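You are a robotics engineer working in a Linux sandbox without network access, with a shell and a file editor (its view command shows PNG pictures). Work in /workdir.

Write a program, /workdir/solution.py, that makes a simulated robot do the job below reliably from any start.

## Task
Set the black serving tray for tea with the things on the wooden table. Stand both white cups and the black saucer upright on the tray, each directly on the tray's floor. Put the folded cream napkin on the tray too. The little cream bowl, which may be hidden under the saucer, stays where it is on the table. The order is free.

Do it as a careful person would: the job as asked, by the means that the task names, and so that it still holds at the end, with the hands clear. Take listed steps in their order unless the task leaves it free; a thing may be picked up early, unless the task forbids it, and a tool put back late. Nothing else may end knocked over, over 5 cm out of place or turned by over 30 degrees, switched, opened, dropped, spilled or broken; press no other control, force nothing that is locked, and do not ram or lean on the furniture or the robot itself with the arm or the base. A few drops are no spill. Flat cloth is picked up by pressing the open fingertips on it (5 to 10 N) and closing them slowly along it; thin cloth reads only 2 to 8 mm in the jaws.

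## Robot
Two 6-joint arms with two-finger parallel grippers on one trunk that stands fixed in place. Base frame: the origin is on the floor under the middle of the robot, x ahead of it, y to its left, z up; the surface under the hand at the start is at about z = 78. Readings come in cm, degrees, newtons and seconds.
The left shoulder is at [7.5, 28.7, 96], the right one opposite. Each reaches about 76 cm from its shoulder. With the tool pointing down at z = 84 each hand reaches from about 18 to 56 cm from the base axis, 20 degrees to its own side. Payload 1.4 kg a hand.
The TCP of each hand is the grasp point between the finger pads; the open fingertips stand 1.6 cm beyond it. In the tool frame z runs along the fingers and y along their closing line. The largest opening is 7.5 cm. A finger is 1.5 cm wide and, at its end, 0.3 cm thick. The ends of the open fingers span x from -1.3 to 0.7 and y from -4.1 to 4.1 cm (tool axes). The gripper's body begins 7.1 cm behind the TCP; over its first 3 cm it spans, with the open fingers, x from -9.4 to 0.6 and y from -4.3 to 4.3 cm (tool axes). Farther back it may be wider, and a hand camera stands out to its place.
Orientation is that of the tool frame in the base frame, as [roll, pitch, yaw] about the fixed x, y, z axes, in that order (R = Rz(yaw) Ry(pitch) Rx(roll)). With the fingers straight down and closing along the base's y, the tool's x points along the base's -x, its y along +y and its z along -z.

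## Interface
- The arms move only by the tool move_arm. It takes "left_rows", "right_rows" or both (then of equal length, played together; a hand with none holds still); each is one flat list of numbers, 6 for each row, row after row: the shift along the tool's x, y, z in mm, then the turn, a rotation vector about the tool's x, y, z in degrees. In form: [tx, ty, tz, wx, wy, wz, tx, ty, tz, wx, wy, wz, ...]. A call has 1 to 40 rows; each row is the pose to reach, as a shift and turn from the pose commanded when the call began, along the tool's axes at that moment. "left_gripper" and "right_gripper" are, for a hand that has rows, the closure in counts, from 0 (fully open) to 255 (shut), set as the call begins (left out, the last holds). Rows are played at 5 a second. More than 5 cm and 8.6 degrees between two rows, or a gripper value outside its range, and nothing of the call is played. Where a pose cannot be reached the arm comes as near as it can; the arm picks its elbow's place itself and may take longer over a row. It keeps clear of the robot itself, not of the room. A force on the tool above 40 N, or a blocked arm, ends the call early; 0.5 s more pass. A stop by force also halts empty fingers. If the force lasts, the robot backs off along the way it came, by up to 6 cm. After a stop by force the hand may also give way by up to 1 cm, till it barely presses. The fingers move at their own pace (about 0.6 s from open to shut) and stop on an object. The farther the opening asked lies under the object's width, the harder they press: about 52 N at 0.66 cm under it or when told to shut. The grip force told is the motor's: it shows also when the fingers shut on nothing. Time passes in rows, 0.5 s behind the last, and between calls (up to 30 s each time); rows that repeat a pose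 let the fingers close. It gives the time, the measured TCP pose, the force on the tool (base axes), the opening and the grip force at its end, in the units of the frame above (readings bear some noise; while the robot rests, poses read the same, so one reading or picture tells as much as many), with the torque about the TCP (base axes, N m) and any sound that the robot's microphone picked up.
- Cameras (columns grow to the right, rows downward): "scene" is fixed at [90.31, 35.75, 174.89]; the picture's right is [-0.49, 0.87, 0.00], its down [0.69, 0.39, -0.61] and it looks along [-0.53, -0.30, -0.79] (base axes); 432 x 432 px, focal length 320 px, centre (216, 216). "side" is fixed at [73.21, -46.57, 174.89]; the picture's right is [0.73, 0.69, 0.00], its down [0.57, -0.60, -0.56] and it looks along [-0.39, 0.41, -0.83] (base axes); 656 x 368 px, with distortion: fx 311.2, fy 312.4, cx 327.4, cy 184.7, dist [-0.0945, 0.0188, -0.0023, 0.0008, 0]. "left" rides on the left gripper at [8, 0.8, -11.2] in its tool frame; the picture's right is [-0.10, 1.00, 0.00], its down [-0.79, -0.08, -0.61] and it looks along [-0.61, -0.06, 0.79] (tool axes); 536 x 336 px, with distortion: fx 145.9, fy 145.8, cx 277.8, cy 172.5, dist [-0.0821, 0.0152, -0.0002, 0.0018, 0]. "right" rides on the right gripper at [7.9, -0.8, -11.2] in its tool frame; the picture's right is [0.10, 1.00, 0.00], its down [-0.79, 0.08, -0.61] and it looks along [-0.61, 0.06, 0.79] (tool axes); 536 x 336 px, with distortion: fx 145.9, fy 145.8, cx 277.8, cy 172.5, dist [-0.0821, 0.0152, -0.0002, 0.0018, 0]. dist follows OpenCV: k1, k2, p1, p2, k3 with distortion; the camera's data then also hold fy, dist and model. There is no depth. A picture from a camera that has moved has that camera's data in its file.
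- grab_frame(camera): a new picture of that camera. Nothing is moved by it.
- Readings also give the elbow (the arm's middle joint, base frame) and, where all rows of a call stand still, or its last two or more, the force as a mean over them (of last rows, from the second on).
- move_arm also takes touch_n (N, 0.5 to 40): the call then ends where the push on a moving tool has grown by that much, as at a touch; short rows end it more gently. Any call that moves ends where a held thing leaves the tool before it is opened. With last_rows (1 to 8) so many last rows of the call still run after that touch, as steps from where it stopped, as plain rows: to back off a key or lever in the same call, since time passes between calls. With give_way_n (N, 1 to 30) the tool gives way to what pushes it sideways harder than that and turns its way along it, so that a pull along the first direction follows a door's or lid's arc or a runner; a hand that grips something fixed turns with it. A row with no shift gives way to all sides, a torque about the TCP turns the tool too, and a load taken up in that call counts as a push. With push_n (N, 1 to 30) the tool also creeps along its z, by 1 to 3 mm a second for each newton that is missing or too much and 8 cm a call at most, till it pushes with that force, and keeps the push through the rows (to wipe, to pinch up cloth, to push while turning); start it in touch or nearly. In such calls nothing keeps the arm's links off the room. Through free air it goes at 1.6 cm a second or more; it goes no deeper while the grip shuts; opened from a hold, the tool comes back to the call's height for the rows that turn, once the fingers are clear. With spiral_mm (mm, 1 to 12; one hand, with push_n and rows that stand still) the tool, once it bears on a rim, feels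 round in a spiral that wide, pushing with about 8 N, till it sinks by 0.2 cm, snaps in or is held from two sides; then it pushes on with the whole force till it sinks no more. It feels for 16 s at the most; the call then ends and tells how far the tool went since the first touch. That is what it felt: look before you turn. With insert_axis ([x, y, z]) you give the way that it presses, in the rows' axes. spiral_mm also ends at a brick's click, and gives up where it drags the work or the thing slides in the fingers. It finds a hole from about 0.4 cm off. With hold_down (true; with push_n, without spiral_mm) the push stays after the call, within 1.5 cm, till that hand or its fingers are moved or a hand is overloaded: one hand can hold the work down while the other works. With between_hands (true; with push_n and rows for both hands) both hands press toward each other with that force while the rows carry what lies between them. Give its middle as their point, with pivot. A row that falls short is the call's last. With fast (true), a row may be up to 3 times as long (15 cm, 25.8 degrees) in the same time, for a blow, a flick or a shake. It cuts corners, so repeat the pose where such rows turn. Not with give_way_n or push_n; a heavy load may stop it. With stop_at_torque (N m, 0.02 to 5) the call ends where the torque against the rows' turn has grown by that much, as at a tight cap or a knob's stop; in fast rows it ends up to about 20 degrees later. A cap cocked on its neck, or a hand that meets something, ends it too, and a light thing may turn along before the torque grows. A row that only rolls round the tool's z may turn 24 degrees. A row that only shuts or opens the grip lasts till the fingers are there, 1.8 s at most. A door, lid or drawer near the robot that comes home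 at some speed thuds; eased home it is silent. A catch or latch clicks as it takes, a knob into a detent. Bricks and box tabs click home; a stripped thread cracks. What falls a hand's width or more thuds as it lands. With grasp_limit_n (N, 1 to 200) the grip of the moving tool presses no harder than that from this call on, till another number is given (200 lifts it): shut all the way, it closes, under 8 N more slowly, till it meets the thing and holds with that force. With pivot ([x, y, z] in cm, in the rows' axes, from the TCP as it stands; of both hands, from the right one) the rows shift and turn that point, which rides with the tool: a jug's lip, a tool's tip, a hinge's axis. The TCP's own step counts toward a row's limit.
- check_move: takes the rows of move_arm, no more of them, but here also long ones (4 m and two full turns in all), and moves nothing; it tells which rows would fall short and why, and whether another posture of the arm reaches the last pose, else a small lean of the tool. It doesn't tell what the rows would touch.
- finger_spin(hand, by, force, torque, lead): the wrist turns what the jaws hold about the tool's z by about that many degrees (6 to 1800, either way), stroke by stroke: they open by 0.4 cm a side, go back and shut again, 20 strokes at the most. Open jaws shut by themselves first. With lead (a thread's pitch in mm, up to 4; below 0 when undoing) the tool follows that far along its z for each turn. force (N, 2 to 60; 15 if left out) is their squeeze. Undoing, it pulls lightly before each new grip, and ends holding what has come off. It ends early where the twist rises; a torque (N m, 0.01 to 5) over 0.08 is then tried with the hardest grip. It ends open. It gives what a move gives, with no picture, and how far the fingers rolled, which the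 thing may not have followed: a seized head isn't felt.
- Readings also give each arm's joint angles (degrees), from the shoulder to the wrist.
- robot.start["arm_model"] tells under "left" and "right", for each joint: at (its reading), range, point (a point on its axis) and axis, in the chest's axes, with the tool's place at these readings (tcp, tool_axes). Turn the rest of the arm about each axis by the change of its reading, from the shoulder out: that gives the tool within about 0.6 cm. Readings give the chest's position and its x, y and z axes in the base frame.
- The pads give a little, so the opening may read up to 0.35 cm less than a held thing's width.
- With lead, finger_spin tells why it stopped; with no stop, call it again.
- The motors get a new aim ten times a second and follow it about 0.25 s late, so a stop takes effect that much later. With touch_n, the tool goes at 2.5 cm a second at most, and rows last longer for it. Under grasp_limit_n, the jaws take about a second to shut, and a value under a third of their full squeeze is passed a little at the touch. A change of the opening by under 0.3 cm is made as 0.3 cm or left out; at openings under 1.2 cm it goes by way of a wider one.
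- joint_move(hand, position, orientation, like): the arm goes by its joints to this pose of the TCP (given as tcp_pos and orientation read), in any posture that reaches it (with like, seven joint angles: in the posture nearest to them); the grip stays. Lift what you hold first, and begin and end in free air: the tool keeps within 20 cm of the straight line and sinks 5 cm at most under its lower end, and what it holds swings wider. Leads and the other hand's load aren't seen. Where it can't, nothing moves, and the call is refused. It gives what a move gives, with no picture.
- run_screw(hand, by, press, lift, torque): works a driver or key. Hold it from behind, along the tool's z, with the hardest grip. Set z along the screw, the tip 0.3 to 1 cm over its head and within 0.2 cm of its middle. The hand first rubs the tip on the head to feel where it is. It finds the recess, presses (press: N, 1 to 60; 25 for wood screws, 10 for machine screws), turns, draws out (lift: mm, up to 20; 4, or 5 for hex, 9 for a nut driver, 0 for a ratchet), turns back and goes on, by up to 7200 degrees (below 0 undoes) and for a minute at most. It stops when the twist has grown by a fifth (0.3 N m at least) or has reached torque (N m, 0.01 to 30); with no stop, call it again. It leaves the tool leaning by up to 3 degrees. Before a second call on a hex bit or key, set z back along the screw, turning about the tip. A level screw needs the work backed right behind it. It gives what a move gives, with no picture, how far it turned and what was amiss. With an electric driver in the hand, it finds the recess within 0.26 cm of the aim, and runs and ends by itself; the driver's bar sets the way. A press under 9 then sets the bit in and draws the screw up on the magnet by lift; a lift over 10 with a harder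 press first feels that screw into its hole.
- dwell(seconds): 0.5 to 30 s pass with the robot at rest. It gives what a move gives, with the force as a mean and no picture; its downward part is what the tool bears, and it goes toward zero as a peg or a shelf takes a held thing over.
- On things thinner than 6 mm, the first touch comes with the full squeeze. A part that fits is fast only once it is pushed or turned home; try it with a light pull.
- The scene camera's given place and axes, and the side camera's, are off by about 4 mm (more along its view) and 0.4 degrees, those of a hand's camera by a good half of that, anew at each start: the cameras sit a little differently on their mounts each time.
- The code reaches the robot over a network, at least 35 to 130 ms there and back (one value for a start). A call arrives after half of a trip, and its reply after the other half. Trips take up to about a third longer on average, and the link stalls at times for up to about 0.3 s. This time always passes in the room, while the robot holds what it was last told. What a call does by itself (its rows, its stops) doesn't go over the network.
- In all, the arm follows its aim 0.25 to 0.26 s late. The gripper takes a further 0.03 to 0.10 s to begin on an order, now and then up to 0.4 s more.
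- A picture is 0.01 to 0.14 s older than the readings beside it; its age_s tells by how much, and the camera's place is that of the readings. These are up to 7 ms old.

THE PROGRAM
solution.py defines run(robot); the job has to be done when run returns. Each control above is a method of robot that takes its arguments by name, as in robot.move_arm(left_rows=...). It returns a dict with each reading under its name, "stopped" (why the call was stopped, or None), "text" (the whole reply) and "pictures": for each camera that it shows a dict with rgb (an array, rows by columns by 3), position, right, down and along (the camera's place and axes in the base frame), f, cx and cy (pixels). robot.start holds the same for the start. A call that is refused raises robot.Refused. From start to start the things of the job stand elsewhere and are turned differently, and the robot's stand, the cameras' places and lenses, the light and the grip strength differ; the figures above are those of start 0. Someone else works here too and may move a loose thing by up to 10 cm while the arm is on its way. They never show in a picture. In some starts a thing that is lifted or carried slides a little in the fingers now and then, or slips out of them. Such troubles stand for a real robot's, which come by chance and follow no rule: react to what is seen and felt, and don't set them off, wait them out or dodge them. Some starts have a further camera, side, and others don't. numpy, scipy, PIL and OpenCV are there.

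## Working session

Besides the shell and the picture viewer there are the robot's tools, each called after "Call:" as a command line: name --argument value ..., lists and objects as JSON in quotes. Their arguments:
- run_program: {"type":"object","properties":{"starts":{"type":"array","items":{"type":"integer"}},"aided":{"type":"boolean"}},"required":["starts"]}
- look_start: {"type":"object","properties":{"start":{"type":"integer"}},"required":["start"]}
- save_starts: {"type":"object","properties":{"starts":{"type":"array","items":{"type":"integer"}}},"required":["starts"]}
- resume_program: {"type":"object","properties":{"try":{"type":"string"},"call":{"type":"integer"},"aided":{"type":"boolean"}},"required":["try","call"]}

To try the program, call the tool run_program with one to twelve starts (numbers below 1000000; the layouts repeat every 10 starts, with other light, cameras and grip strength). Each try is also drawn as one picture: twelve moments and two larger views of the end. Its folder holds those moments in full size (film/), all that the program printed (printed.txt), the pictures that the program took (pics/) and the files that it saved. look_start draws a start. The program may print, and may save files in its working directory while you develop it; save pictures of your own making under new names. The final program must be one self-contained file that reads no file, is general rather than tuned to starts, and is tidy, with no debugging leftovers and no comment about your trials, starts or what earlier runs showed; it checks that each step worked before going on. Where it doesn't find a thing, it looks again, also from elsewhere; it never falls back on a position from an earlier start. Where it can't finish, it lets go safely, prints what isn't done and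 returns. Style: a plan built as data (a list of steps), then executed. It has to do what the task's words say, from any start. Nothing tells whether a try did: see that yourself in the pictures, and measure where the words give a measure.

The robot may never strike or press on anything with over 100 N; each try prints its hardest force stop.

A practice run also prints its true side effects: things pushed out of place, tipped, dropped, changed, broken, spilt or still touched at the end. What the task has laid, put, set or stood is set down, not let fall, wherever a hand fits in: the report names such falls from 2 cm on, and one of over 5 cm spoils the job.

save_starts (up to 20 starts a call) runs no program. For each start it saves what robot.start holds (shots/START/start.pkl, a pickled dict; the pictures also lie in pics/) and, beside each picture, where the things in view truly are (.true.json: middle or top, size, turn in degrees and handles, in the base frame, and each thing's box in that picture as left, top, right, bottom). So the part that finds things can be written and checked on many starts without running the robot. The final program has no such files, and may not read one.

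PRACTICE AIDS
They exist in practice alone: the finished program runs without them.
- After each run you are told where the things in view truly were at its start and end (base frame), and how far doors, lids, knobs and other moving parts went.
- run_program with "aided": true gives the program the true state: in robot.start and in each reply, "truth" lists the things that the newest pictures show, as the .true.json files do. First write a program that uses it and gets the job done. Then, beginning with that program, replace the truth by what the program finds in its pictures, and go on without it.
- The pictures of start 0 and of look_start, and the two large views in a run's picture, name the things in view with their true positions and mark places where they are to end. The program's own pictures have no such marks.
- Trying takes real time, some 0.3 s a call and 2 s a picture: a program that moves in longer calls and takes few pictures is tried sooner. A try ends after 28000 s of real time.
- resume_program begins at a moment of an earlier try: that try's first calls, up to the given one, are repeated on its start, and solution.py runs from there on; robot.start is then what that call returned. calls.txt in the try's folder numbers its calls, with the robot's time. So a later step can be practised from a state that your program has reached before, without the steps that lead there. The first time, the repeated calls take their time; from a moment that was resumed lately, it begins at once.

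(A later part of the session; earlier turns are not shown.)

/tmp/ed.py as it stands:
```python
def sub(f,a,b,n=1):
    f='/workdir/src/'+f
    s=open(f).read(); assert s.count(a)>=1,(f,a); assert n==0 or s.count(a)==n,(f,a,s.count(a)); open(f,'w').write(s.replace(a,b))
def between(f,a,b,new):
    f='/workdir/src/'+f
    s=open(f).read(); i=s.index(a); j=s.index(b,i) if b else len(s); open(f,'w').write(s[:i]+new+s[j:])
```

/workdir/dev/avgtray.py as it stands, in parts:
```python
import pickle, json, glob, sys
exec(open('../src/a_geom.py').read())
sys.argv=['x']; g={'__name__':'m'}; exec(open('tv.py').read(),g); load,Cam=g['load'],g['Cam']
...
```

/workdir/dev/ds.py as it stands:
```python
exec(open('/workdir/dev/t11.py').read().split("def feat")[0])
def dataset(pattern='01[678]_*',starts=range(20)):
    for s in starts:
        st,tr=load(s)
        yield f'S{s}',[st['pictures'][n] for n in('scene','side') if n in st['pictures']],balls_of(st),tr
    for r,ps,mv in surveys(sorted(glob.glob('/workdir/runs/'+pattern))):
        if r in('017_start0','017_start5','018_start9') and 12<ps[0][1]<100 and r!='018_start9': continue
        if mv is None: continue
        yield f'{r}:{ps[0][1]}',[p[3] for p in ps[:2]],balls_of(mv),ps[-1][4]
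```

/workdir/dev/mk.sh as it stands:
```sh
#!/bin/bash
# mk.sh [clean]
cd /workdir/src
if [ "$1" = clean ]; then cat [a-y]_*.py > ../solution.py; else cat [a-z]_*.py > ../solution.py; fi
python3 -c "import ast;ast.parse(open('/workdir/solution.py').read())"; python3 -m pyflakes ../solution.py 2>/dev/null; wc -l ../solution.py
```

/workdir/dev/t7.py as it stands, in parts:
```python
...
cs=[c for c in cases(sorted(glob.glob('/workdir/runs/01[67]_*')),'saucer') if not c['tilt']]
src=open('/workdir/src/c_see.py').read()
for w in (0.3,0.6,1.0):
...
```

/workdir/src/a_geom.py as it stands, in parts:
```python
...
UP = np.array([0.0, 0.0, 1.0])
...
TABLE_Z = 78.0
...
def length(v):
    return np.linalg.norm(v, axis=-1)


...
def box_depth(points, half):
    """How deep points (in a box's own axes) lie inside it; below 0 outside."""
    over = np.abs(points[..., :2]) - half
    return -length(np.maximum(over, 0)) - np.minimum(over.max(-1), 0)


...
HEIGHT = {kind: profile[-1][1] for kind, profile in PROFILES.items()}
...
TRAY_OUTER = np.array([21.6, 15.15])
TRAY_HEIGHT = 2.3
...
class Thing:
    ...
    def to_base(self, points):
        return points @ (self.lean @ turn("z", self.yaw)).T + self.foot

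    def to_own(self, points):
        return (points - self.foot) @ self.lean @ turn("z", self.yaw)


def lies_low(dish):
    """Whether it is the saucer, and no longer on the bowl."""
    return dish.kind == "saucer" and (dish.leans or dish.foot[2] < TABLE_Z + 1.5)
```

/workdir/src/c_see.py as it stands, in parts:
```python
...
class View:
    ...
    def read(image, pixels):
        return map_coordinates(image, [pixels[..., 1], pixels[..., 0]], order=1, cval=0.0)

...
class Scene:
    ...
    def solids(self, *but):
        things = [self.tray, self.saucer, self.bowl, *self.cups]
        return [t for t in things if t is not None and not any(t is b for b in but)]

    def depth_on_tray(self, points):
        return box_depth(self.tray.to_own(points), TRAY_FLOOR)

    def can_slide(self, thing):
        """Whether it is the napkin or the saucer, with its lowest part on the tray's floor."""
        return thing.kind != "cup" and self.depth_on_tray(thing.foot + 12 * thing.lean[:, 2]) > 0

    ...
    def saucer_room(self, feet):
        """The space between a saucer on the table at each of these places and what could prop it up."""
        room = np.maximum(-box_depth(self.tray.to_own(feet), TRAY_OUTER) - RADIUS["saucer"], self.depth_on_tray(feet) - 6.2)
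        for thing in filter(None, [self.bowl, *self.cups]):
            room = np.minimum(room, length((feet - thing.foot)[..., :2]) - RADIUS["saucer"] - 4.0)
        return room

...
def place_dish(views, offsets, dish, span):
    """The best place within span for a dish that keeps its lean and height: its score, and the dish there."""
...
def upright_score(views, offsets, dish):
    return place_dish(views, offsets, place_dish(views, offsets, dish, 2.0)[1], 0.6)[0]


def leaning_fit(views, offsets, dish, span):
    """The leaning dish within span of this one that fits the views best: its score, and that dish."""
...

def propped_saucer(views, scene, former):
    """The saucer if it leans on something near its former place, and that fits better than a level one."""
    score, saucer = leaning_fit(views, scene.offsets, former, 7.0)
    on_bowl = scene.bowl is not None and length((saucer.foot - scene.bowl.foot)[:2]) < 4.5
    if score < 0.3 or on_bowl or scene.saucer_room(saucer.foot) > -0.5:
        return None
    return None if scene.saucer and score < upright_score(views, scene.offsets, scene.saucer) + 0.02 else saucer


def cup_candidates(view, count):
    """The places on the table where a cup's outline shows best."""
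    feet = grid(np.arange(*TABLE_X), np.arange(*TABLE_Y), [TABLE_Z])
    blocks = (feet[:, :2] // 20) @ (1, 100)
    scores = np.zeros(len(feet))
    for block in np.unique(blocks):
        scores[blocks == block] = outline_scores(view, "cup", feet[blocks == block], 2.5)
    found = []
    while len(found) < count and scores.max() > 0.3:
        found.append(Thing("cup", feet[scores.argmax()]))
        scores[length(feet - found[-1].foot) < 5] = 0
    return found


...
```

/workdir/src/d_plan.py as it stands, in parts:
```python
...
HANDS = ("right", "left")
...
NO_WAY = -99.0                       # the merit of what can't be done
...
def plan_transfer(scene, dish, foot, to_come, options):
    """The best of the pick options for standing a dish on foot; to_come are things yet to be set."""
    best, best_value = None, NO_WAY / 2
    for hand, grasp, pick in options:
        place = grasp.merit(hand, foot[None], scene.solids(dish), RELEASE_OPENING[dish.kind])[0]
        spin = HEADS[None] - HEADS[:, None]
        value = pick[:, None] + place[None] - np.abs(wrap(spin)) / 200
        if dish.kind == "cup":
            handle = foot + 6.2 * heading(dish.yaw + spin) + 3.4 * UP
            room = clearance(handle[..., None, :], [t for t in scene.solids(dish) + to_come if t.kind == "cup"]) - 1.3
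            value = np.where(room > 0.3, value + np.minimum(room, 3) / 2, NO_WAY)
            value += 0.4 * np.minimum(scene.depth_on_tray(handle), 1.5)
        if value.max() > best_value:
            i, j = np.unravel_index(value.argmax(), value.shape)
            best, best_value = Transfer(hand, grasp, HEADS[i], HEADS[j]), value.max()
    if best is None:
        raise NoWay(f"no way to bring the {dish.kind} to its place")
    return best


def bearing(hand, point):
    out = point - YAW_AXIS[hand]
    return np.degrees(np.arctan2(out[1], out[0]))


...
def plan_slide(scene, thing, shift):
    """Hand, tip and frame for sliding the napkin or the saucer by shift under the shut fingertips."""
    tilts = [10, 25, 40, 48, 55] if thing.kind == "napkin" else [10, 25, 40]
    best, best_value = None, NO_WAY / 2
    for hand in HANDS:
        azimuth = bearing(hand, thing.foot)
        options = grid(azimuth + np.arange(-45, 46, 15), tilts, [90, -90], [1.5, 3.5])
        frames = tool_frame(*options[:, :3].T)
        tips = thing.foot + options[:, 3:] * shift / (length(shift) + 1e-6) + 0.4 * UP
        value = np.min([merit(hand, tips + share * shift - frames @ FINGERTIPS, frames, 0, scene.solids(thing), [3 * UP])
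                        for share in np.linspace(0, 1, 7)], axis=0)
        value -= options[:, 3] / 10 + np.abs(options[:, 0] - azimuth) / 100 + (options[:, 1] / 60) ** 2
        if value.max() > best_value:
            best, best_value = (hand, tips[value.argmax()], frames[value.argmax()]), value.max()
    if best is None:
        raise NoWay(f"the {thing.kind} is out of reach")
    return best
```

```bash
cd /workdir; cat src/e_arm.py; sed -n 1,200p src/f_job.py
```

```text
# ---------------------------------------------------------------- moving

JOINT_LAG = np.array([0.2, 0.65, 0.5, 0.25, 0.2, 0.2])       # degrees by which friction holds a joint back
JOINT_STIFFNESS = np.array([80, 80, 80, 10, 10, 10.0])       # N m per radian
TRAVEL_Z = 92.0


def steps_between(start, goal, step):
    """Poses along the straight line from start to goal, the goal included."""
    (tcp0, frame0), (tcp1, frame1) = start, goal
    spin = Rotation.from_matrix(frame0.T @ frame1).as_rotvec()
    count = int(max(length(tcp1 - tcp0) / step, np.degrees(length(spin)) / 4.5)) + 1
    return [(tcp0 + share * (tcp1 - tcp0), frame0 @ Rotation.from_rotvec(share * spin).as_matrix())
            for share in np.arange(1, count + 1) / count]


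class Arm:
    """One arm, moved with an allowance for the friction in its joints."""

    def __init__(self, robot, hand):
        self.robot, self.hand, self.reply = robot, hand, robot.start
        self.drag = np.zeros(6)      # the way each joint went last, -1..1

    def reading(self, name):
        return np.array(self.reply[f"{self.hand}_{name}"])

    @property
    def tcp(self):
        return self.reading("tcp_pos")

    @property
    def frame(self):
        return Rotation.from_euler("xyz", self.reading("orientation"), degrees=True).as_matrix()

    @property
    def joints(self):
        return joints_for(self.hand, self.tcp, self.frame)

    def parts(self):
        return arm_parts(self.hand, self.tcp, self.frame, self.reading("width"))

    def send(self, rows, opening=None, **options):
        options[f"{self.hand}_rows"] = [float(v) for v in np.ravel(rows)]
        if opening is not None:
            options[f"{self.hand}_gripper"] = int(round(255 * (1 - opening / 7.5)))
        self.reply = self.robot.move_arm(**options)
        if self.reply["stopped"]:
            raise Trouble(f"the {self.hand} arm stopped: {self.reply['stopped']}")

    def rows(self, commanded, aims):
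        """The rows that lead from the commanded joint angles through the aims."""
        bones0, frame0 = skeleton(self.hand, commanded)
        return [np.r_[10 * (bones[-1] - bones0[-1]) @ frame0, Rotation.from_matrix(frame0.T @ frame).as_rotvec(degrees=True)]
                for bones, frame in (skeleton(self.hand, aim) for aim in aims)]

    def follow(self, poses, opening=None):
        for first in range(0, len(poses), 40):
            joints, aims = self.joints, []
            commanded = joints + JOINT_LAG * self.drag
            for pose in poses[first:first + 40]:
                joints, before = joints_for(self.hand, *pose), joints
                self.drag = np.clip(self.drag + (joints - before) / 0.5, -1, 1)
                aims.append(joints + JOINT_LAG * self.drag)
            self.send(self.rows(commanded, aims), opening)
        if length(self.tcp - poses[-1][0]) > 4:
            raise Trouble(f"the {self.hand} arm fell short")

    def move(self, tcp, frame=None, step=2.0, opening=None, within=None):
        """Goes in a straight line; with within, once more if it ends farther off than that."""
        goal = (tcp, self.frame if frame is None else frame)
        self.follow(steps_between((self.tcp, self.frame), goal, step) + [goal], opening)
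        if within and length(self.tcp - tcp) > within:
            self.follow([goal] * 2)

    def rise(self, z, step=2.0):
        if self.tcp[2] < z - 1:
            self.move(overhead(self.hand, self.tcp, self.frame, z), step=step)

    def swing(self, tcp, frame, opening=None):
        """Goes by the joints, never dipping below the line between the two heights."""
        start, goal = self.joints, joints_for(self.hand, tcp, frame)
        poses, last = [], (self.tcp, self.frame)
        for share in np.linspace(0, 1, int(np.abs(goal - start).max() / 3.5) + 2)[1:]:
            bones, turned = skeleton(self.hand, start + share * (goal - start))
            place = overhead(self.hand, bones[-1], turned, self.tcp[2] + share * (tcp[2] - self.tcp[2]), 0)
            poses += steps_between(last, (place, turned), 3.0)
            last = poses[-1]
        self.follow(poses, opening)

    def travel(self, tcp, frame, opening=None):
        """Goes to a pose by way of a height that clears everything on the table."""
        self.rise(TRAVEL_Z)
        self.swing(overhead(self.hand, tcp, frame, TRAVEL_Z), frame, opening)
        if length(self.tcp - tcp) > 1:
            self.move(tcp, frame)

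    def park(self):
        azimuth = 50 if self.hand == "left" else -50
        tcp = YAW_AXIS[self.hand] + 21 * heading(azimuth) + 2 * UP
        if length(self.tcp - tcp) > 3:
            self.travel(tcp, tool_frame(azimuth, 8))

    def grip(self, opening, rows=4, force=200):
        self.send(np.zeros((rows, 6)), opening, grasp_limit_n=force)

    def touch_down(self, rows=12):
        """Sinks straight down until the hand, or what it holds, bears on something."""
        self.send(np.zeros((rows, 6)), push_n=3, insert_axis=[float(v) for v in -UP @ self.frame])

    def press(self, force):
        """Presses down by so much more, without the soft arm sliding the tips sideways."""
        joints = self.joints
        lever = [(skeleton(self.hand, joints + d)[0][-1, 2] - self.tcp[2]) / np.radians(0.1) / 100 for d in 0.1 * np.eye(6)]
        change = np.degrees(-force * np.array(lever) / JOINT_STIFFNESS)
        self.send(self.rows(joints, [joints + min(k / 3, 1) * change for k in range(1, 7)]))

    def press_until(self, force, tries):
        for _ in range(tries):
            if self.reading("force")[2] >= force:
                break
            self.press(2.5)

    def look(self, trust=1.0):
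        picture = self.robot.grab_frame(camera=self.hand)["pictures"][self.hand]
        return View(picture, self.parts()[-5:-1], trust)

    def look_level(self, trust=1.0):
        """A view whose camera is set right by the plumb line, and the turn that this took."""
        view = self.look(trust)
        error = plumb_error(view)
        if error is not None:
            view.axes, view.place = error @ view.axes, self.tcp + error @ (view.place - self.tcp)
        return view, error


# ---------------------------------------------------------------- the job

GRIP_FORCE = {"cup": 35, "saucer": 40}
WALL = {"cup": (0.3, 1.3), "saucer": (0.15, 1.2)}            # openings that tell of a held dish
LEAST_QUALITY = {"cup": 0.39, "saucer": 0.52}
DROOP = {"cup": 0.4, "saucer": 1.6}                          # how far a held dish may sag
LOOKOUTS = [("right", -12), ("right", 25), ("left", -25), ("left", 5)]


class Job:
    def __init__(self, robot):
        self.robot = robot
        self.arms = {hand: Arm(robot, hand) for hand in HANDS}
        self.cameras = [name for name in ("scene", "side") if name in robot.start["pictures"]]
        self.scene = Scene()
        self.doubted = []            # places where the fixed cameras saw a thing and a hand did not
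        self.tried = []              # the (foot, hand, head) of each pick so far

    # ---- looking

    def fixed_views(self):
        in_the_way = [part for arm in self.arms.values() for part in arm.parts()]
        return [View(self.robot.grab_frame(camera=name)["pictures"][name], in_the_way) for name in self.cameras]

    def survey(self):
        """Reads the scene with the arms out of the way; looks from the hands too if something is missing."""
        for arm in self.arms.values():
            arm.park()
        scene = read_scene(self.fixed_views(), self.scene)
        if scene.missing():
            views = []
            for hand, azimuth in LOOKOUTS:
                arm = self.arms[hand]
                arm.travel(YAW_AXIS[hand] + 36 * heading(azimuth) + 12 * UP, tool_frame(azimuth, 32))
                views.append(arm.look_level(trust=0.1)[0])
                arm.park()
            scene = read_scene(self.fixed_views() + views, self.scene)
        self.scene = scene

    def borne_out(self, thing):
        """How often a new survey has found a thing at the place that a hand had doubted."""
        return sum(length(foot - thing.foot) < 1.5 for foot in self.doubted)

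    def tolerance(self, thing):
        """How far from its place a hand may see a thing."""
        return 6.0 if self.borne_out(thing) else 3.0

    def doubt(self, thing):
        self.doubted.append(thing.foot)
        return Trouble(f"the hand does not see the {thing.kind} where it was")

    def find_again(self, view, dish, guess, span, freedom=1.0):
        found = fit_dish(view, guess, span, freedom)
        if (found.quality < LEAST_QUALITY[dish.kind] * 0.88 ** self.borne_out(dish) or found.seen < 0.35
                or length((found.thing.foot - dish.foot)[:2]) > self.tolerance(dish)):
            raise self.doubt(dish)
        return found.thing

    def check_napkin(self, arm):
        """Looks from the hand whether the napkin still lies there.

        Returns how far from its place the hand sees it, and the hand's error in lean."""
        napkin = self.scene.napkin
        view, error = arm.look_level()
        found = fit_outline(view, fit_outline(view, napkin).thing)
        shift = found.thing.foot - napkin.foot
        if found.quality > 0.5 and length(shift) < self.tolerance(napkin):
            return shift, error
        again = best_of([sight(self.fixed_views(), napkin, self.scene.offsets[:len(self.cameras)])], 0.5)
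        if again is None or length(again.thing.foot - napkin.foot) > 1.5:
            raise self.doubt(napkin)
        return np.zeros(3), error

    def follow_tray(self, views, held):
        """Looks whether the tray has been moved, and moves what is on it along in the scene."""
        scene, views = self.scene, [view.without(held) for view in views]
        guesses = [scene.tray] + candidates(views, "tray", TABLE_Z, 1)
        found = best_of([sight(views, guess, scene.offsets[:len(views)]) for guess in guesses], 0.42)
        if found is None:
            return False
        tray = replace(found.thing, yaw=scene.tray.yaw + wrap(found.thing.yaw - scene.tray.yaw, 180))
        if length(tray.foot - scene.tray.foot) < 1.8 and abs(tray.yaw - scene.tray.yaw) < 5:
            return False
        for thing in self.on_tray():
            thing.foot = tray.to_base(scene.tray.to_own(thing.foot))
            thing.yaw += tray.yaw - scene.tray.yaw
        scene.tray = tray
        return True

    # ---- what is done

    def on_tray(self):
        return [thing for thing in self.scene.to_set() if self.scene.depth_on_tray(thing.foot) > 0]

    def stands_well(self, thing):
        """Whether a thing is upright on the tray's floor, clear of its walls and of the other things."""
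        scene = self.scene
        if thing is None or thing.leans or scene.depth_on_tray(thing.foot) <= 0:
            return False
        others = [t for t in self.on_tray() if t is not thing and thing.kind == "cup"]
        spots = [spot_of(scene, t) for t in others + [thing]]
        return gaps(spots, len(others)).min() > -0.9

    def saucer_done(self):
        return self.stands_well(self.scene.saucer)

    def napkin_done(self):
        return self.stands_well(self.scene.napkin)

    def cups_done(self, count):
        return sum(self.stands_well(cup) for cup in self.scene.cups) >= count

    def layout(self, thing):
        """The place for a thing, the places left for those that come after it, and the least gap."""
        others = [t for t in self.scene.to_set() if t is not thing]
        places, gap = arrange(self.scene, [t for t in others if self.stands_well(t)],
                              [thing] + [t for t in others if not self.stands_well(t)])
        return places[0], places[1:], gap

    def crowding(self):
        """The thing on the tray, if any, that has to move to leave room for the rest."""
        things = self.scene.to_set()
        staying, moving = [t for t in things if self.stands_well(t)], [t for t in things if not self.stands_well(t)]
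        gap = self.layout(moving[0])[2] if staying and moving else 0
        if gap > -0.3:
            return None
        better, thing = max(((self.layout(t)[2], t) for t in staying), key=itemgetter(0))
        return thing if better > gap + 0.7 else None

    def make_room(self):
        thing = self.crowding()
        if thing.kind == "cup":
            self.set_dish([thing])
        else:
            self.slide(thing, self.layout(thing)[0].foot - thing.foot)

    def slide(self, thing, shift):
        """Draws the napkin or the saucer along under the shut fingertips."""
        hand, tip, frame = plan_slide(self.scene, thing, shift)
        arm = self.arms[hand]
        tcp = tip - frame @ FINGERTIPS
        arm.travel(overhead(hand, tcp, frame, tcp[2] + 8), frame, opening=0)
        aside = self.check_napkin(arm)[0] if thing.kind == "napkin" else UP
        arm.move(tcp + aside + 1.5 * UP, frame, step=1.0)
        arm.touch_down()
        thing.foot = thing.foot + shift
        arm.move(arm.tcp + shift, step=0.5)
        arm.move(overhead(hand, arm.tcp, frame, arm.tcp[2] + 4), frame, step=0.7)

    # ---- cups and saucer

    def set_saucer(self):
        scene, saucer = self.scene, self.scene.saucer
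        if saucer is None:
            raise NoWay("the saucer is not to be seen")
        if scene.can_slide(saucer):
            self.slide(saucer, self.layout(saucer)[0].foot - saucer.foot)
        elif saucer.leans or lies_low(saucer) and not picks(scene, saucer):
            self.slide(saucer, plan_freeing(scene))
        else:
            self.set_dish([saucer])

    def set_cup(self):
        waiting = [cup for cup in self.scene.cups if not self.stands_well(cup)]
        self.set_dish(sorted(waiting, key=lambda cup: (self.borne_out(cup), self.scene.depth_on_tray(cup.foot) < 0)))

    def fresh_picks(self, dish):
        """The ways to pick a dish up, with those made worse that have failed on it where it stands."""
        failed = [(hand, head) for foot, hand, head in self.tried if length(foot - dish.foot) < 2]
        return [(hand, grasp, value - sum(np.exp(-(wrap(HEADS - head) / 30) ** 2) for h, head in failed if h == hand))
                for hand, grasp, value in picks(self.scene, dish)]

    def set_dish(self, dishes):
        """Brings the first of these dishes that can be brought."""
        obstacle = NoWay("a cup is not to be seen")
        for dish in dishes:
            place, to_come, _ = self.layout(dish)
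            try:
                plan = plan_transfer(self.scene, dish, place.foot, to_come, self.fresh_picks(dish))
            except NoWay as trouble:
                obstacle = trouble
                continue
            arm = self.arms[plan.hand]
            self.tried.append((dish.foot, plan.hand, plan.pick_head))
            grasp = self.pick_dish(arm, dish, plan.grasp, plan.pick_head)
            try:
                return self.bring_dish(arm, dish, replace(plan, grasp=grasp), place.foot)
            except Trouble:          # the next survey looks for it under the hand
                dish.foot = np.r_[(arm.tcp - arm.frame @ grasp.frame.T @ grasp.offset)[:2], TABLE_Z]
                raise
        raise obstacle

    def pick_dish(self, arm, dish, grasp, head):
        """Takes a dish where the hand's own camera sees it; returns the grasp as it came out."""
        opening = pick_opening(dish)
        tcp, frame = grasp.pose(dish.foot, head, dish.lean)
        arm.travel(overhead(arm.hand, tcp + grasp.way_out(head, dish.lean), frame, tcp[2] + 8), frame, opening)
        view = arm.look()
```

```bash
cd /workdir; sed -n 200,420p src/f_job.py
```

```text
        view = arm.look()
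        error = plumb_error(view)
        upright = UPRIGHT if error is None else error.T
        guess = replace(dish, lean=upright @ dish.lean)
        found = self.find_again(view, dish, guess, self.tolerance(dish) + 0.5, 1.6 if dish.leans else 1.0)
        freedom = 1.0 if dish.kind == "cup" else 0.2     # from low down, a saucer's height and lean can't be told
        for _ in range(4):
            before, frame = grasp.pose(found.foot, head, found.lean)
            arm.move(before + grasp.way_out(head, found.lean), frame)
            found = self.find_again(arm.look(), dish, found, 1.4, freedom)
            tcp, frame = grasp.pose(found.foot, head, found.lean)
            if length(tcp - before) < (0.9 if dish.kind == "cup" else 1.6):
                break
        else:
            raise Trouble(f"the {dish.kind} does not keep still")
        tcp = before + (0.6 if dish.kind == "cup" else 0.3) * (tcp - before)
        if dish.kind == "cup":       # the two cups differ in size, which one camera takes for height
            tcp[2] -= (found.foot[2] - dish.foot[2]) / 2
        tcp[2] += 0.4 * lies_low(dish)
        if dish.kind == "saucer":
            self.scene.handled = dish
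        arm.move(tcp, frame, step=0.8, within=0.6)
        arm.grip(0, rows=8, force=GRIP_FORCE[dish.kind])
        try:
            self.check_hold(arm, dish.kind)
        except Trouble:
            arm.grip(opening, rows=6)
            arm.move(arm.tcp + grasp.way_out(head, found.lean), step=0.7)
            raise
        spin = turn("z", head)
        if dish.leans:               # the carrying turns it upright
            dish.foot, dish.lean = np.r_[(arm.tcp - spin @ grasp.offset)[:2], TABLE_Z], UPRIGHT
            arm.move(arm.tcp + 2.5 * UP, step=0.8)
            return replace(grasp, frame=spin.T @ upright @ spin @ grasp.frame)
        dish.foot = np.r_[found.foot[:2], dish.foot[2]]
        offset = np.r_[grasp.offset[:2], arm.tcp[2] - dish.foot[2]]
        return replace(grasp, frame=spin.T @ frame, offset=offset)

    def bring_dish(self, arm, dish, plan, foot):
        grasp, origin = plan.grasp, dish.foot
        tcp, frame = grasp.pose(origin, plan.pick_head)
        load = SHAPES[dish.kind] + origin
        if dish.kind == "cup":
            load = np.r_[load, dish.to_base(HANDLE - 0.5 * UP)]
        load, tcp = (load - DROOP[dish.kind] * UP - tcp) @ frame, arm.tcp
        for _ in range(3):
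            goal = grasp.pose(foot, plan.place_head)
            path = carry_path(arm.hand, (tcp, frame), goal, load, self.scene.solids(dish))
            arm.move(*path[0], step=0.8, within=0.6)
            self.check_hold(arm, dish.kind)
            arm.follow(path[1:] + path[-1:])
            self.check_hold(arm, dish.kind)
            tcp, frame = path[-1]
            views = self.fixed_views()
            if foot is origin or not self.follow_tray(views, arm.tcp + load @ arm.frame.T):
                break
            try:
                place, to_come, _ = self.layout(dish)
                held = [(arm.hand, grasp, np.where(HEADS == plan.pick_head, 0, NO_WAY))]
                foot, plan = place.foot, plan_transfer(self.scene, dish, place.foot, to_come, held)
            except NoWay:
                foot, plan = origin, replace(plan, place_head=plan.pick_head)
        held = arm.tcp - grasp.pose(0, plan.place_head)[0]
        error = 0 if foot is origin else held_error(views, self.scene.offsets, dish.kind, held)
        self.release_dish(arm, grasp, foot - error, plan.place_head)
        dish.foot = foot

    @staticmethod
    def check_hold(arm, kind):
        least, most = WALL[kind]
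        if not least < arm.reading("width") < most:
            raise Trouble(f"the {kind} is not in the fingers")

    @staticmethod
    def release_dish(arm, grasp, foot, head):
        tcp, frame = grasp.pose(foot, head)
        slant = frame[:, 2] * (1, 1, 0)                  # a slanted hand creeps forward as it presses
        arm.move(tcp + 2.0 * UP - 1.1 * length(slant) * slant, frame, step=0.8, within=0.45)
        arm.touch_down()
        arm.grip(RELEASE_OPENING[grasp.kind], rows=6)
        arm.move(arm.tcp + grasp.way_out(head), frame, step=0.7)

    # ---- the napkin

    def set_napkin(self):
        scene, napkin = self.scene, self.scene.napkin
        if napkin is None:
            raise NoWay("the napkin is not to be seen")
        if scene.can_slide(napkin):
            self.slide(napkin, self.layout(napkin)[0].foot - napkin.foot)
            return
        arm = self.arms[napkin_hand(scene)]
        shift = plan_drag(scene, arm.hand)
        if shift.any():
            self.slide(napkin, shift)
            return
        place = self.layout(napkin)[0]
        self.pinch_napkin(arm)
        self.lay_napkin(arm, place)

    def pinch_napkin(self, arm):
        _, tips, frames = pinch_merit(self.scene, arm.hand, self.scene.napkin, np.zeros((1, 3)))
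        wanted = frame = frames[0]
        tcp = pinching(tips[0], wanted)
        arm.travel(overhead(arm.hand, tcp, frame, tcp[2] + 8), frame, opening=7.5)
        shift, error = self.check_napkin(arm)
        tcp, errors = tcp + shift, [error]
        for height in (2.5, 0):
            known = [error for error in errors if error is not None]
            frame = known[-1].T @ wanted if known else wanted
            arm.move(tcp + height * UP, frame, step=0.8)
            if height:
                errors.append(arm.look_level()[1])
        arm.press_until(7.0, tries=7)
        for opening in (6.0, 4.5, 3.0, 1.5):
            arm.grip(opening, rows=2)
            arm.press_until(5.0, tries=2)
        arm.grip(0, rows=6)
        arm.press(-6)
        if arm.reading("width") < 0.15:
            raise Trouble("the fingers caught no cloth")
        tail = heading(np.degrees(np.arctan2(wanted[1, 1], wanted[0, 1])))
        arm.move(overhead(arm.hand, tcp + 3 * tail, wanted, tcp[2] + 7, 12), wanted, step=0.7)
        arm.move(overhead(arm.hand, tcp + 8 * tail, wanted, TABLE_Z + NAPKIN_HANG + 4.5, 12), wanted, step=1.0)
        if arm.reading("width") < 0.1:
            raise Trouble("the napkin slipped out")

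    def lay_napkin(self, arm, place):
        for _ in range(3):
            way = heading(place.yaw)
            wanted = tool_frame(place.yaw + 90, lay_merit(self.scene, arm.hand, place.foot[None], place.yaw)[1][0])
            tcp = pinching(place.foot + (NAPKIN[0] - PINCH_FROM_END - 1.0) * way, wanted)
            arm.swing(overhead(arm.hand, tcp - 14.5 * way, wanted, TABLE_Z + NAPKIN_HANG + 4.5, 0), wanted)
            if not self.follow_tray(self.fixed_views(), arm.tcp + lathe([(6, 0), (6, -NAPKIN_HANG)], 8)):
                break
            place = self.layout(self.scene.napkin)[0]
        error = arm.look_level()[1]
        frame = wanted if error is None else error.T @ wanted
        poses, last = [], (arm.tcp, arm.frame)
        for back, height in ((14, 14), (9, 8.5), (4, 4), (0, 1.4), (0, 0.5)):
            poses += steps_between(last, (tcp - back * way + height * UP, frame), 0.9)
            last = poses[-1]
        arm.follow(poses + [last] * 2)
        for opening in (1.5, 3.0, 4.5, 6.0, 7.5):        # opening under pressure smooths the pinch out
            arm.press_until(3.0, tries=2)
            arm.grip(opening, rows=3)
        arm.press(-4)
        arm.move(overhead(arm.hand, arm.tcp, frame, arm.tcp[2] + 5), frame, step=0.7)
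        self.scene.napkin = place

    def let_go(self):
        """Sets down whatever a hand still holds, opens it, and draws it out from under the saucer."""
        for arm in self.arms.values():
            if arm.reading("width") > 1.4:
                continue
            with suppress(Trouble, self.robot.Refused):
                if arm.reading("width") > 0.1:
                    arm.touch_down(rows=30)
            with suppress(Trouble, self.robot.Refused):
                arm.grip(2.4)
                if abs(arm.frame[2, 1]) > 0.6:
                    arm.move(arm.tcp - 4.5 * arm.frame[:, 2], step=0.7)


@dataclass
class Step:
    words: str
    act: object
    done: object
    tries: int


PLAN = [
    Step("make room on the tray", Job.make_room, lambda job: job.crowding() is None, tries=3),
    Step("stand the saucer on the tray", Job.set_saucer, Job.saucer_done, tries=8),
    Step("lay the napkin on the tray", Job.set_napkin, Job.napkin_done, tries=10),
    Step("stand the first cup on the tray", Job.set_cup, lambda job: job.cups_done(1), tries=7),
    Step("stand the second cup on the tray", Job.set_cup, lambda job: job.cups_done(2), tries=7),
]


def run(robot):
    job = Job(robot)
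    tries_left = {step.words: step.tries for step in PLAN}
    put_off = dict.fromkeys(tries_left, 0)
    undone = PLAN
    for _ in range(sum(tries_left.values()) + 1):
        step = None
        try:
            job.survey()
            undone = [step for step in PLAN if not (job.scene.tray and step.done(job))]
            step = min((s for s in undone if tries_left[s.words]), key=lambda s: put_off[s.words], default=None)
            if step is None:
                break
            tries_left[step.words] -= 1
            if job.scene.tray is None:
                raise NoWay("the tray is not to be seen")
            step.act(job)
        except (Trouble, robot.Refused) as trouble:
            print(f"Trying to {step.words if step else 'look at the table'}: {trouble}.")
            if isinstance(trouble, NoWay):
                put_off[step.words] += 1
            job.let_go()
    for step in undone:
        print(f"Not done: {step.words}.")
    if not undone:
        print("The tray is set.")
```

```bash
cd /workdir; ls; ls dev | head -80; ls runs 2>/dev/null | tail -30; d=$(ls -d */030_start41 2>/dev/null); echo $d; cat $d/dbg.txt | cut -c1-260 | head -60
```

```text
dev
pics
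runs
shots
solution.py
src
src_v21
src_v24
start0
avgtray.py
boxfit.py
cam.py
ds.py
e1.py
e10.py
e11.py
e12.py
e2.py
e3.py
e4.py
e5.py
e6.py
e7.py
e8.py
e9.py
ends.py
hs.py
kin.py
ld.py
lean.py
lean2.py
lib0.py
lib1.py
lib2.py
lib3.py
mk.sh
mont.py
plumb.py
pr.sh
q1.py
q2.py
rounds.pkl
short.py
solution_v24.py
t1.py
t10.py
t11.py
t12.py
t13.py
t14.py
t15.py
t16.py
t17.py
t18.py
t19.py
t2.py
t20.py
t21.py
t22.py
t23.py
t24.py
t25.py
t26.py
t27.py
t28.py
t29.py
t3.py
t30.py
t31.py
t32.py
t33.py
t34.py
t35.py
t36.py
t37.py
t4.py
t5.py
t6.py
t7.py
t8.py
t9.py
tv.py
023_start53
023_start54
023_start55
023_start56
023_start58
024_start100
024_start101
024_start102
024_start103
024_start104
024_start105
024_start106
024_start107
024_start108
024_start109
025_start100
026_start100
027_start100
028_start100
029_start100
030_start40
030_start41
030_start42
030_start43
030_start44
030_start45
030_start46
030_start47
030_start48
030_start49
runs/030_start41
1 r swing<travel t4 [ 19.5 -46.   98.1] el114 Fz 2.7 w 7.51 
2 l swing<travel t10 [19.4 46.  98.2] el114 Fz 2.7 w 7.51 
4 | SCENE | tray[38.3 -4.2 78. ] e[ 0.4 -0.3  0. ] y0 | saucer[ 48.6 -40.2  81. ] e[ 0.6 -0.2  0. ] | napkin[ 68.4 -33.9  78. ] e[0.5 0.1] h[10.1  5.5] y67 | bowl[ 48.6 -40.2  78. ] e[ 0.6 -0.2  0. ] | cup[45.7 29.3 78. ] e[0.2 0.  0. ] y-1 | cup[ 29.1 -47.5  
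    ARRANGE saucer[32.3  4.2] napkin[45.7 -8.7]y272 cup[45.7  7.4] cup[ 32.1 -15.6] gap 1.0
    TRANSFER right tilt 57 [-6.8  0.   1.8] 48.0 96.0
5 r swing<travel t18 [ 41.5 -48.1  91.7] el78 Fz 0.3 w 3.49 
    6 PLUMB [1.  0.3]
    6 DISH [ 47.2 -40.4  80.8] e[-0.8 -0.4 -0.2] [-2.2 -0.8] q0.74 s0.93
7 r move<pick_dish t20 [ 40.2 -48.   85.2] el88 Fz 0.9 w 3.49 
    8 DISH [ 47.3 -40.5  80.8] e[-0.7 -0.5 -0.2] [-2.2 -0.7] q0.76 s0.89
9 r move<pick_dish t22 [ 42.5 -45.5  82.8] el93 Fz 0.9 w 3.49 
10 r grip<pick_dish t25 [ 42.5 -45.2  82.8] el94 Fz 1.3 w 0.49 
    CARRY top 6.5
11 r move<bring_dish t27 [ 42.3 -45.6  85.4] el92 Fz -4.5 w 0.49  [saucer [ 47.6 -40.5  82.9 -90.    5. ]]
12 r move<bring_dish t28 [ 42.5 -45.3  86.7] el92 Fz -3.4 w 0.49  [saucer [ 47.9 -40.2  84.4 -91.    3. ]]
13 r bring_dish<set_dish t30 [ 45.  -30.5  86.8] el103 Fz -1.5 w 0.49  [saucer [ 48.9 -24.5  84.5 -76.    2. ]]
14 r bring_dish<set_dish t31 [ 45.8 -30.7  87.1] el101 Fz 1.4 w 2.99  [saucer [ 49.  -23.3  80.3 -65.    0. ]]
15 r grip<bring_dish t32 [ 45.8 -30.6  87. ] el101 Fz 0.1 w 0.0 
Trying to stand the saucer on the tray: LET GO at depth -3.9.
16 r grip<let_go t34 [ 45.8 -30.6  87. ] el101 Fz -0.4 w 2.39 
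17 r move<let_go t36 [ 44.  -33.7  89.3] el96 Fz -1.6 w 2.39 
18 r move<rise t37 [ 44.  -33.9  92. ] el93 Fz -2.1 w 2.39 
19 r swing<travel t41 [ 19.5 -46.   98. ] el114 Fz 2.2 w 2.39 
21 | SCENE | tray[38.3 -4.2 78. ] e[ 0.4 -0.3  0. ] y1 | saucer[ 48.3 -24.5  78.5] e[-0.7 -1.2 -1.8] LEANS [5.3 0. ] | napkin[ 68.4 -33.9  78. ] e[0.5 0.1] h[10.1  5.5] y67 | bowl[ 48.5 -40.1  78. ] e[ 0.5 -0.1  0. ] | cup[45.7 29.3 78. ] e[0.3 0.1 0. ] y-1 | 
    FREE [-4.  12.  -0.5]
Trying to stand the saucer on the tray: the saucer is out of reach.
23 | SCENE | tray[38.3 -4.  78. ] e[ 0.4 -0.1  0. ] y1 | saucer[ 48.3 -24.5  78.6] e[-0.7 -1.2 -1.7] LEANS [5.3 2.7] | napkin[ 68.4 -33.9  78. ] e[0.5 0.1] h[10.1  5.5] y67 | bowl[ 48.5 -40.1  78. ] e[ 0.5 -0.1  0. ] | cup[45.7 29.3 78. ] e[0.3 0.1 0. ] y-1 | 
    FREE [-4.  12.  -0.6]
Trying to stand the saucer on the tray: the saucer is out of reach.
25 | SCENE | tray[38.3 -4.1 78. ] e[ 0.4 -0.2  0. ] y1 | saucer[ 48.3 -24.5  78.6] e[-0.7 -1.2 -1.7] LEANS [5.3 2.7] | napkin[ 68.4 -33.9  78. ] e[0.5 0.1] h[10.1  5.5] y67 | bowl[ 48.5 -40.1  78. ] e[ 0.5 -0.1  0. ] | cup[45.7 29.3 78. ] e[0.3 0.  0. ] y-1 | 
    FREE [-4.  12.  -0.6]
Trying to stand the saucer on the tray: the saucer is out of reach.
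27 | SCENE | tray[38.3 -4.1 78. ] e[ 0.4 -0.2  0. ] y1 | saucer[ 48.3 -24.7  78.5] e[-0.7 -1.4 -1.8] LEANS [5.3 0. ] | napkin[ 68.4 -33.9  78. ] e[0.5 0.1] h[10.1  5.5] y67 | bowl[ 48.5 -40.1  78. ] e[ 0.5 -0.1  0. ] | cup[45.7 29.3 78. ] e[ 0.3  0.1 -0. ] y-1
    FREE [-5.  12.  -0.5]
Trying to stand the saucer on the tray: the saucer is out of reach.
29 | SCENE | tray[38.3 -4.1 78. ] e[ 0.4 -0.2  0. ] y1 | saucer[ 48.3 -24.5  78.6] e[-0.7 -1.2 -1.7] LEANS [5.3 2.7] | napkin[ 68.4 -33.9  78. ] e[0.5 0.1] h[10.1  5.5] y67 | bowl[ 48.5 -40.1  78. ] e[ 0.5 -0.1  0. ] | cup[45.7 29.3 78. ] e[ 0.3  0.  -0. ] y-1
    FREE [-5.  12.  -0.6]
Trying to stand the saucer on the tray: the saucer is out of reach.
31 | SCENE | tray[38.3 -4.2 78. ] e[ 0.4 -0.3  0. ] y1 | saucer[ 48.3 -24.5  78.6] e[-0.7 -1.2 -1.7] LEANS [5.3 2.7] | napkin[ 68.4 -33.9  78. ] e[0.5 0.1] h[10.1  5.5] y67 | bowl[ 48.5 -40.1  78. ] e[ 0.5 -0.1  0. ] | cup[45.7 29.3 78. ] e[0.3 0.  0. ] y-1 | 
    FREE [-5.  12.  -0.6]
Trying to stand the saucer on the tray: the saucer is out of reach.
33 | SCENE | tray[38.3 -4.1 78. ] e[ 0.4 -0.2  0. ] y1 | saucer[ 48.3 -24.5  78.6] e[-0.7 -1.2 -1.7] LEANS [5.3 2.7] | napkin[ 68.4 -33.9  78. ] e[0.5 0.1] h[10.1  5.5] y67 | bowl[ 48.5 -40.1  78. ] e[ 0.5 -0.1  0. ] | cup[45.7 29.3 78. ] e[0.3 0.  0. ] y-1 | 
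    FREE [-5.  12.  -0.6]
Trying to stand the saucer on the tray: the saucer is out of reach.
35 | SCENE | tray[38.3 -4.1 78. ] e[ 0.4 -0.2  0. ] y0 | saucer[ 48.3 -24.5  78.6] e[-0.7 -1.2 -1.7] LEANS [5.3 2.7] | napkin[ 68.4 -33.9  78. ] e[0.5 0.1] h[10.1  5.5] y67 | bowl[ 48.5 -40.1  78. ] e[ 0.5 -0.1  0. ] | cup[45.7 29.3 78. ] e[0.3 0.  0. ] y-1 | 
Not done: stand the saucer on the tray.
```

```bash
cd /workdir/dev; cat t22.py; cat t37.py
```

```text
exec(open('/workdir/dev/ds.py').read())
import multiprocessing as mp
def job(a):
    name,pics,balls,tr=a; out=[]
    for k in (1,2):
        views=[View(p,balls) for p in pics[:k]]
        b=true_of(tr,'tasting bowl'); before=Scene()
        if ':' in name and int(name.split(':')[1])>5 and b:
            before.bowl=Thing('bowl',b[0])
            s=true_of(tr,'saucer')[0]
            if not name.startswith('023'): before.handled=Thing('saucer',s+np.r_[np.random.default_rng(1).uniform(-1,1,2)*(4 if tr['saucer']['tilt']>2 else 1),0])
        t0=time.time(); sc=read_scene(views,before); t0=time.time()-t0
        if sc.tray is None: out.append(f'{name} {k} NO TRAY'); continue
        off=(sc.tray.foot-true_of(tr,'serving tray')[0])*(1,1,0); bad=''
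        def chk(n,ths,tol):
            t=true_of(tr,n); ths=[th for th in ths if th]
            if not ths: return f' {n} MISSING tilt {t[2]}'
            th=min(ths,key=lambda th:length(th.foot-t[0]-off)); e=th.foot-t[0]-off
            tilt=np.degrees(np.arccos(min(th.lean[2,2],1)))
            if t[2]>3 or tilt>1:
                extra=''
                if 'cup' in n:
                    h=np.array(tr[n]['handles'][0]); extra=' handle err %.1f'%length(th.to_base(np.array([6.5,0,4.3]))-off-h)
                    e=th.to_base(np.array([1.35,0,3.3]))-off-tr[n]['centre']
                else: e=th.to_base(1.15*UP)-off-tr[n]['centre']
                return f' [{n} {e} tilt {t[2]} seen {tilt:.0f}{extra}]'
            return f' {n} {e}' if length(e)>tol else ''
        bad=chk('saucer',[sc.saucer],1.5)+chk('napkin',[sc.napkin],2)+chk('large cup',sc.cups,1.5)+chk('small cup',sc.cups,1.5)+(chk('tasting bowl',[sc.bowl],2.5) if b else '')
        if bad or length(off)>2.5: out.append(f'{name} {k} off {off[:2]} {t0:.1f}s'+bad)
    return out
if __name__=='__main__':
    D=[]; seen=set()
    for pat in sys.argv[1:]:
        for d in dataset(pat,[]):
            key=(d[0].split(':')[0],str([np.round(np.array(d[3][n]['centre'])/2) for n in ('saucer','large cup','small cup')]),np.round(true_of(d[3],'napkin')[0][0]/8))
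            if key not in seen: seen.add(key); D.append(d)
    print(len(D))
    with mp.Pool(2) as p: print(*sum(p.map(job,D,1),[]),sep='\n')
exec(open('/workdir/dev/ds.py').read())
ims=[]
for key,n in [a.split('=') for a in sys.argv[1:]]:
  n={'s':'small cup','l':'large cup','z':'saucer','n':'napkin','b':'tasting bowl'}[n]
  for name,pics,balls,tr in dataset(key.split(':')[0],[]):
    if name!=key: continue
    views=[View(p,balls) for p in pics]; before=Scene(bowl=Thing('bowl',true_of(tr,'tasting bowl')[0])) if int(key.split(':')[1])>5 else Scene()
    sc=read_scene(views,before); print(name,tr[n])
    print([(s.thing.kind,s.thing.foot.round(1),round(s.quality,2),round(s.seen,2),[(round(f.quality,2),round(f.seen,2)) for f in s.fits]) for s in round_things(views,sc,before)])
    for v,o in zip(views,sc.offsets):
        im=draw(v,[(t.to_base(SHAPES[t.kind])+o,(255,0,0)) for t in sc.solids()]+[(t.to_base(HANDLE)+o,(0,0,255)) for t in sc.cups],scale=4,gamma=0.9)
        m=(v.project(true_of(tr,n)[0]+3*UP)*4).astype(int)+300
        ims.append(np.pad(im,((300,300),(300,300),(0,0)))[m[1]-150:m[1]+150,m[0]-150:m[0]+150].copy())
save(ims,4,'/workdir/pics/m1.png')
```

```bash
cd /workdir; cat > /tmp/e1.py <<'EOF'
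exec(open('/tmp/ed.py').read())
sub('a_geom.py','dish.leans or dish.foot[2] < TABLE_Z + 1.5)','dish.leans or dish.foot[2] < TABLE_Z + HEIGHT["bowl"] - 0.3)')
between('c_see.py','def propped_saucer','def cup_candidates','''def propped_saucer(views, scene, former):
    """The saucer if it leans on something near its former place, or lies on the tray's rim, and that fits best."""
    score, saucer = leaning_fit(views, scene.offsets, former, 7.0)
    level = Thing("saucer", np.r_[saucer.to_base(1.4 * UP)[:2], TABLE_Z + TRAY_HEIGHT])
    level_score, level = place_dish(views, scene.offsets, place_dish(views, scene.offsets, level, 2.5)[1], 0.6)
    if level_score > score - 0.01 and scene.over_rim(level.foot):
        score, saucer = level_score, level
    on_bowl = scene.bowl is not None and length((saucer.foot - scene.bowl.foot)[:2]) < 4.5
    if score < 0.3 or on_bowl or scene.saucer_room(saucer.foot) > -0.5:
        return None
    return None if scene.saucer and score < upright_score(views, scene.offsets, scene.saucer) + 0.02 else saucer


''')
sub('c_see.py','''    def can_slide(self, thing):''','''    def over_rim(self, point):
        return self.depth_on_tray(point) < 1.5 and box_depth(self.tray.to_own(point), TRAY_OUTER) > -0.5

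    def can_slide(self, thing):''')
sub('d_plan.py','''    best, best_value = None, NO_WAY / 2
    for hand in HANDS:
        azimuth = bearing(hand, thing.foot)''','''    things = scene.solids(thing, scene.tray) if thing.leans else scene.solids(thing)     # it may cover the rim
    best, best_value = None, NO_WAY / 2
    for hand in HANDS:
        azimuth = bearing(hand, thing.foot)''')
sub('d_plan.py','frames, 0, scene.solids(thing), [3 * UP])','frames, 0, things, [3 * UP])')
sub('f_job.py','"saucer": 1.6}                          #','"saucer": 1.1}                          #')
EOF
python3 /tmp/e1.py; dev/mk.sh; cat dev/ds.py; cd dev; export OMP_NUM_THREADS=1 OPENBLAS_NUM_THREADS=1; time python3 t22.py '030_*' '022_*' 2>&1 | cut -c1-200
```

```text
1716 ../solution.py
exec(open('/workdir/dev/t11.py').read().split("def feat")[0])
def dataset(pattern='01[678]_*',starts=range(20)):
    for s in starts:
        st,tr=load(s)
        yield f'S{s}',[st['pictures'][n] for n in('scene','side') if n in st['pictures']],balls_of(st),tr
    for r,ps,mv in surveys(sorted(glob.glob('/workdir/runs/'+pattern))):
        if r in('017_start0','017_start5','018_start9') and 12<ps[0][1]<100 and r!='018_start9': continue
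        if mv is None: continue
        yield f'{r}:{ps[0][1]}',[p[3] for p in ps[:2]],balls_of(mv),ps[-1][4]
56
030_start40:23 1 off [0.14 0.22] 3.4s [saucer [-1.36  0.42 -0.32] tilt 12 seen 10]
030_start40:23 2 off [0.37 0.08] 6.4s [saucer [-0.95 -0.11 -0.2 ] tilt 12 seen 11]
030_start42:21 1 off [0.4  0.18] 3.5s [saucer [0.12 0.38 0.31] tilt 13 seen 14]
030_start42:21 2 off [0.19 0.16] 6.4s [saucer [ 0.14 -0.11  0.08] tilt 13 seen 11]
030_start43:21 1 off [ 0.73 -0.84] 3.3s [saucer [-0.01  0.65  0.41] tilt 11 seen 14]
030_start43:21 2 off [ 0.61 -0.48] 6.6s [saucer [-0.29 -0.12  0.24] tilt 11 seen 12]
030_start44:21 1 off [ 1.48 -0.61] 3.0s [saucer [-0.92  0.7   0.16] tilt 22 seen 21]
030_start44:21 2 off [ 1.51 -0.68] 6.0s [saucer [-1.22  0.57  0.15] tilt 22 seen 21]
030_start44:31 1 off [ 1.5  -0.55] 3.0s [saucer [-0.99  0.22 -0.25] tilt 4 seen 0]
030_start44:31 2 off [ 1.45 -0.64] 5.8s [saucer [-1.11  0.28 -0.25] tilt 4 seen 0]
030_start45:21 1 off [ 1.   -0.94] 3.2s [saucer [-0.04 -0.21  0.18] tilt 16 seen 16]
030_start45:21 2 off [ 0.81 -1.07] 6.1s [saucer [0.15 0.13 0.04] tilt 16 seen 13]
030_start47:21 1 off [-0.72 -0.91] 3.2s [saucer [0.55 0.24 0.29] tilt 17 seen 19] [tasting bowl [ 0.72  0.91 -0.35] tilt 30 seen 0]
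030_start47:21 2 off [-0.22 -0.26] 6.5s [saucer [0.5  0.19 0.29] tilt 17 seen 19] [tasting bowl [ 0.22  0.26 -0.35] tilt 30 seen 0]
030_start48:21 1 off [-0.29  1.09] 3.3s [saucer [-0.38  0.25  0.17] tilt 17 seen 17] [tasting bowl [ 0.29 -1.09 -0.35] tilt 34 seen 0]
030_start48:21 2 off [-0.01  0.6 ] 6.7s [saucer [-0.41  0.46  0.32] tilt 17 seen 19] [tasting bowl [ 0.01 -0.6  -0.35] tilt 34 seen 0]
030_start49:20 1 off [ 0.07 -0.12] 3.4s [saucer [-0.72  0.59 -1.66] tilt 0 seen 8]
022_start40:21 1 off [0.28 0.22] 3.1s [saucer [-0.67  0.11  0.19] tilt 18 seen 19]
022_start40:21 2 off [0.49 0.06] 5.7s [saucer [-0.63  0.22  0.19] tilt 18 seen 19]
022_start41:19 1 off [-0.15 -0.11] 3.3s [saucer [-0.66 -0.13 -1.02] tilt 14 seen 11]
022_start41:19 2 off [ 0.39 -0.11] 6.1s [saucer [-0.3  -0.39 -0.86] tilt 14 seen 13]
022_start42:20 1 off [0.45 0.18] 3.0s [saucer [0.28 0.3  0.2 ] tilt 9 seen 8]
022_start42:20 2 off [ 0.26 -0.09] 5.8s [saucer [0.27 0.33 0.2 ] tilt 9 seen 8]
022_start42:48 1 off [0.47 0.1 ] 3.2s [saucer [-0.36 -0.2  -0.25] tilt 16 seen 14]
022_start42:48 2 off [0.11 0.03] 6.3s [saucer [-0.   -0.08 -0.25] tilt 16 seen 14]
022_start43:22 1 off [ 0.8  -0.95] 3.2s [saucer [-0.23  0.89 -0.03] tilt 16 seen 17]
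022_start43:22 2 off [ 0.64 -0.75] 6.3s [saucer [-0.36  0.46 -0.25] tilt 16 seen 14]
022_start44:21 1 off [ 1.47 -0.55] 3.3s [saucer [-1.31  0.05 -0.15] tilt 14 seen 14]
022_start44:21 2 off [ 1.46 -0.68] 6.1s [saucer [-1.31  0.23 -0.15] tilt 14 seen 14]
022_start45:22 1 off [ 0.96 -0.89] 2.9s [saucer [0.07 0.03 0.19] tilt 22 seen 22]
022_start45:22 2 off [ 0.81 -1.02] 6.2s [saucer [-0.02  0.21  0.15] tilt 22 seen 21]
022_start46:21 1 off [ 1.99 -0.04] 3.2s [saucer [-1.24 -0.   -0.94] tilt 13 seen 11]
022_start46:21 2 off [1.11 0.33] 6.2s [saucer [-0.36 -0.39 -0.59] tilt 13 seen 16]
022_start47:36 1 off [-0.68 -0.94] 2.9s [small cup [-0.03  0.14  0.18] tilt 44 seen 40 handle err 0.7]
022_start47:36 2 off [-0.16 -0.3 ] 5.8s [small cup [-0.11 -0.08  0.18] tilt 44 seen 40 handle err 0.7]
022_start47:51 1 off [-0.72 -0.95] 3.0s [small cup [0.03 0.26 0.18] tilt 44 seen 40 handle err 0.7]
022_start47:51 2 off [-0.25 -0.34] 5.8s [small cup [-0.01 -0.03  0.18] tilt 44 seen 40 handle err 0.6]
022_start47:69 1 off [-0.75 -0.9 ] 3.0s [small cup [0.05 0.19 0.18] tilt 44 seen 40 handle err 0.7]
022_start47:69 2 off [-0.23 -0.31] 5.8s [small cup [-0.06 -0.04  0.18] tilt 44 seen 40 handle err 0.6]
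real	3m41.092s
user	7m16.503s
sys	0m1.220s
```

```bash
cd /workdir; sed -i "s/^DROPS = .*/DROPS = {'cup': 1, 'saucer': 0}; SKIP = (1, 2)/" src/z_debug.py; dev/mk.sh; for d in runs/023_*; do echo $d $(grep -c LEANS $d/dbg.txt) $(grep -h "LET GO" $d/dbg.txt | head -2); done
```

```text
1716 ../solution.py
runs/023_start50 0 Trying to stand the first cup on the tray: LET GO at depth 0.8. Trying to stand the second cup on the tray: LET GO at depth 1.9.
runs/023_start51 0 Trying to stand the first cup on the tray: LET GO at depth 0.3. Trying to stand the first cup on the tray: LET GO at depth 0.2.
runs/023_start52 0 Trying to stand the first cup on the tray: LET GO at depth 1.9. Trying to stand the second cup on the tray: LET GO at depth -1.1.
runs/023_start53 0 Trying to stand the first cup on the tray: LET GO at depth -0.7. Trying to stand the second cup on the tray: LET GO at depth -0.5.
runs/023_start54 0 Trying to stand the first cup on the tray: LET GO at depth -1.9.
runs/023_start55 0 Trying to stand the first cup on the tray: LET GO at depth 1.5. Trying to stand the second cup on the tray: LET GO at depth -0.9.
runs/023_start56 0 Trying to stand the first cup on the tray: LET GO at depth 1.1. Trying to stand the second cup on the tray: LET GO at depth 1.5.
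runs/023_start58 0 Trying to stand the first cup on the tray: LET GO at depth 1.6. Trying to stand the second cup on the tray: LET GO at depth -2.6.
```

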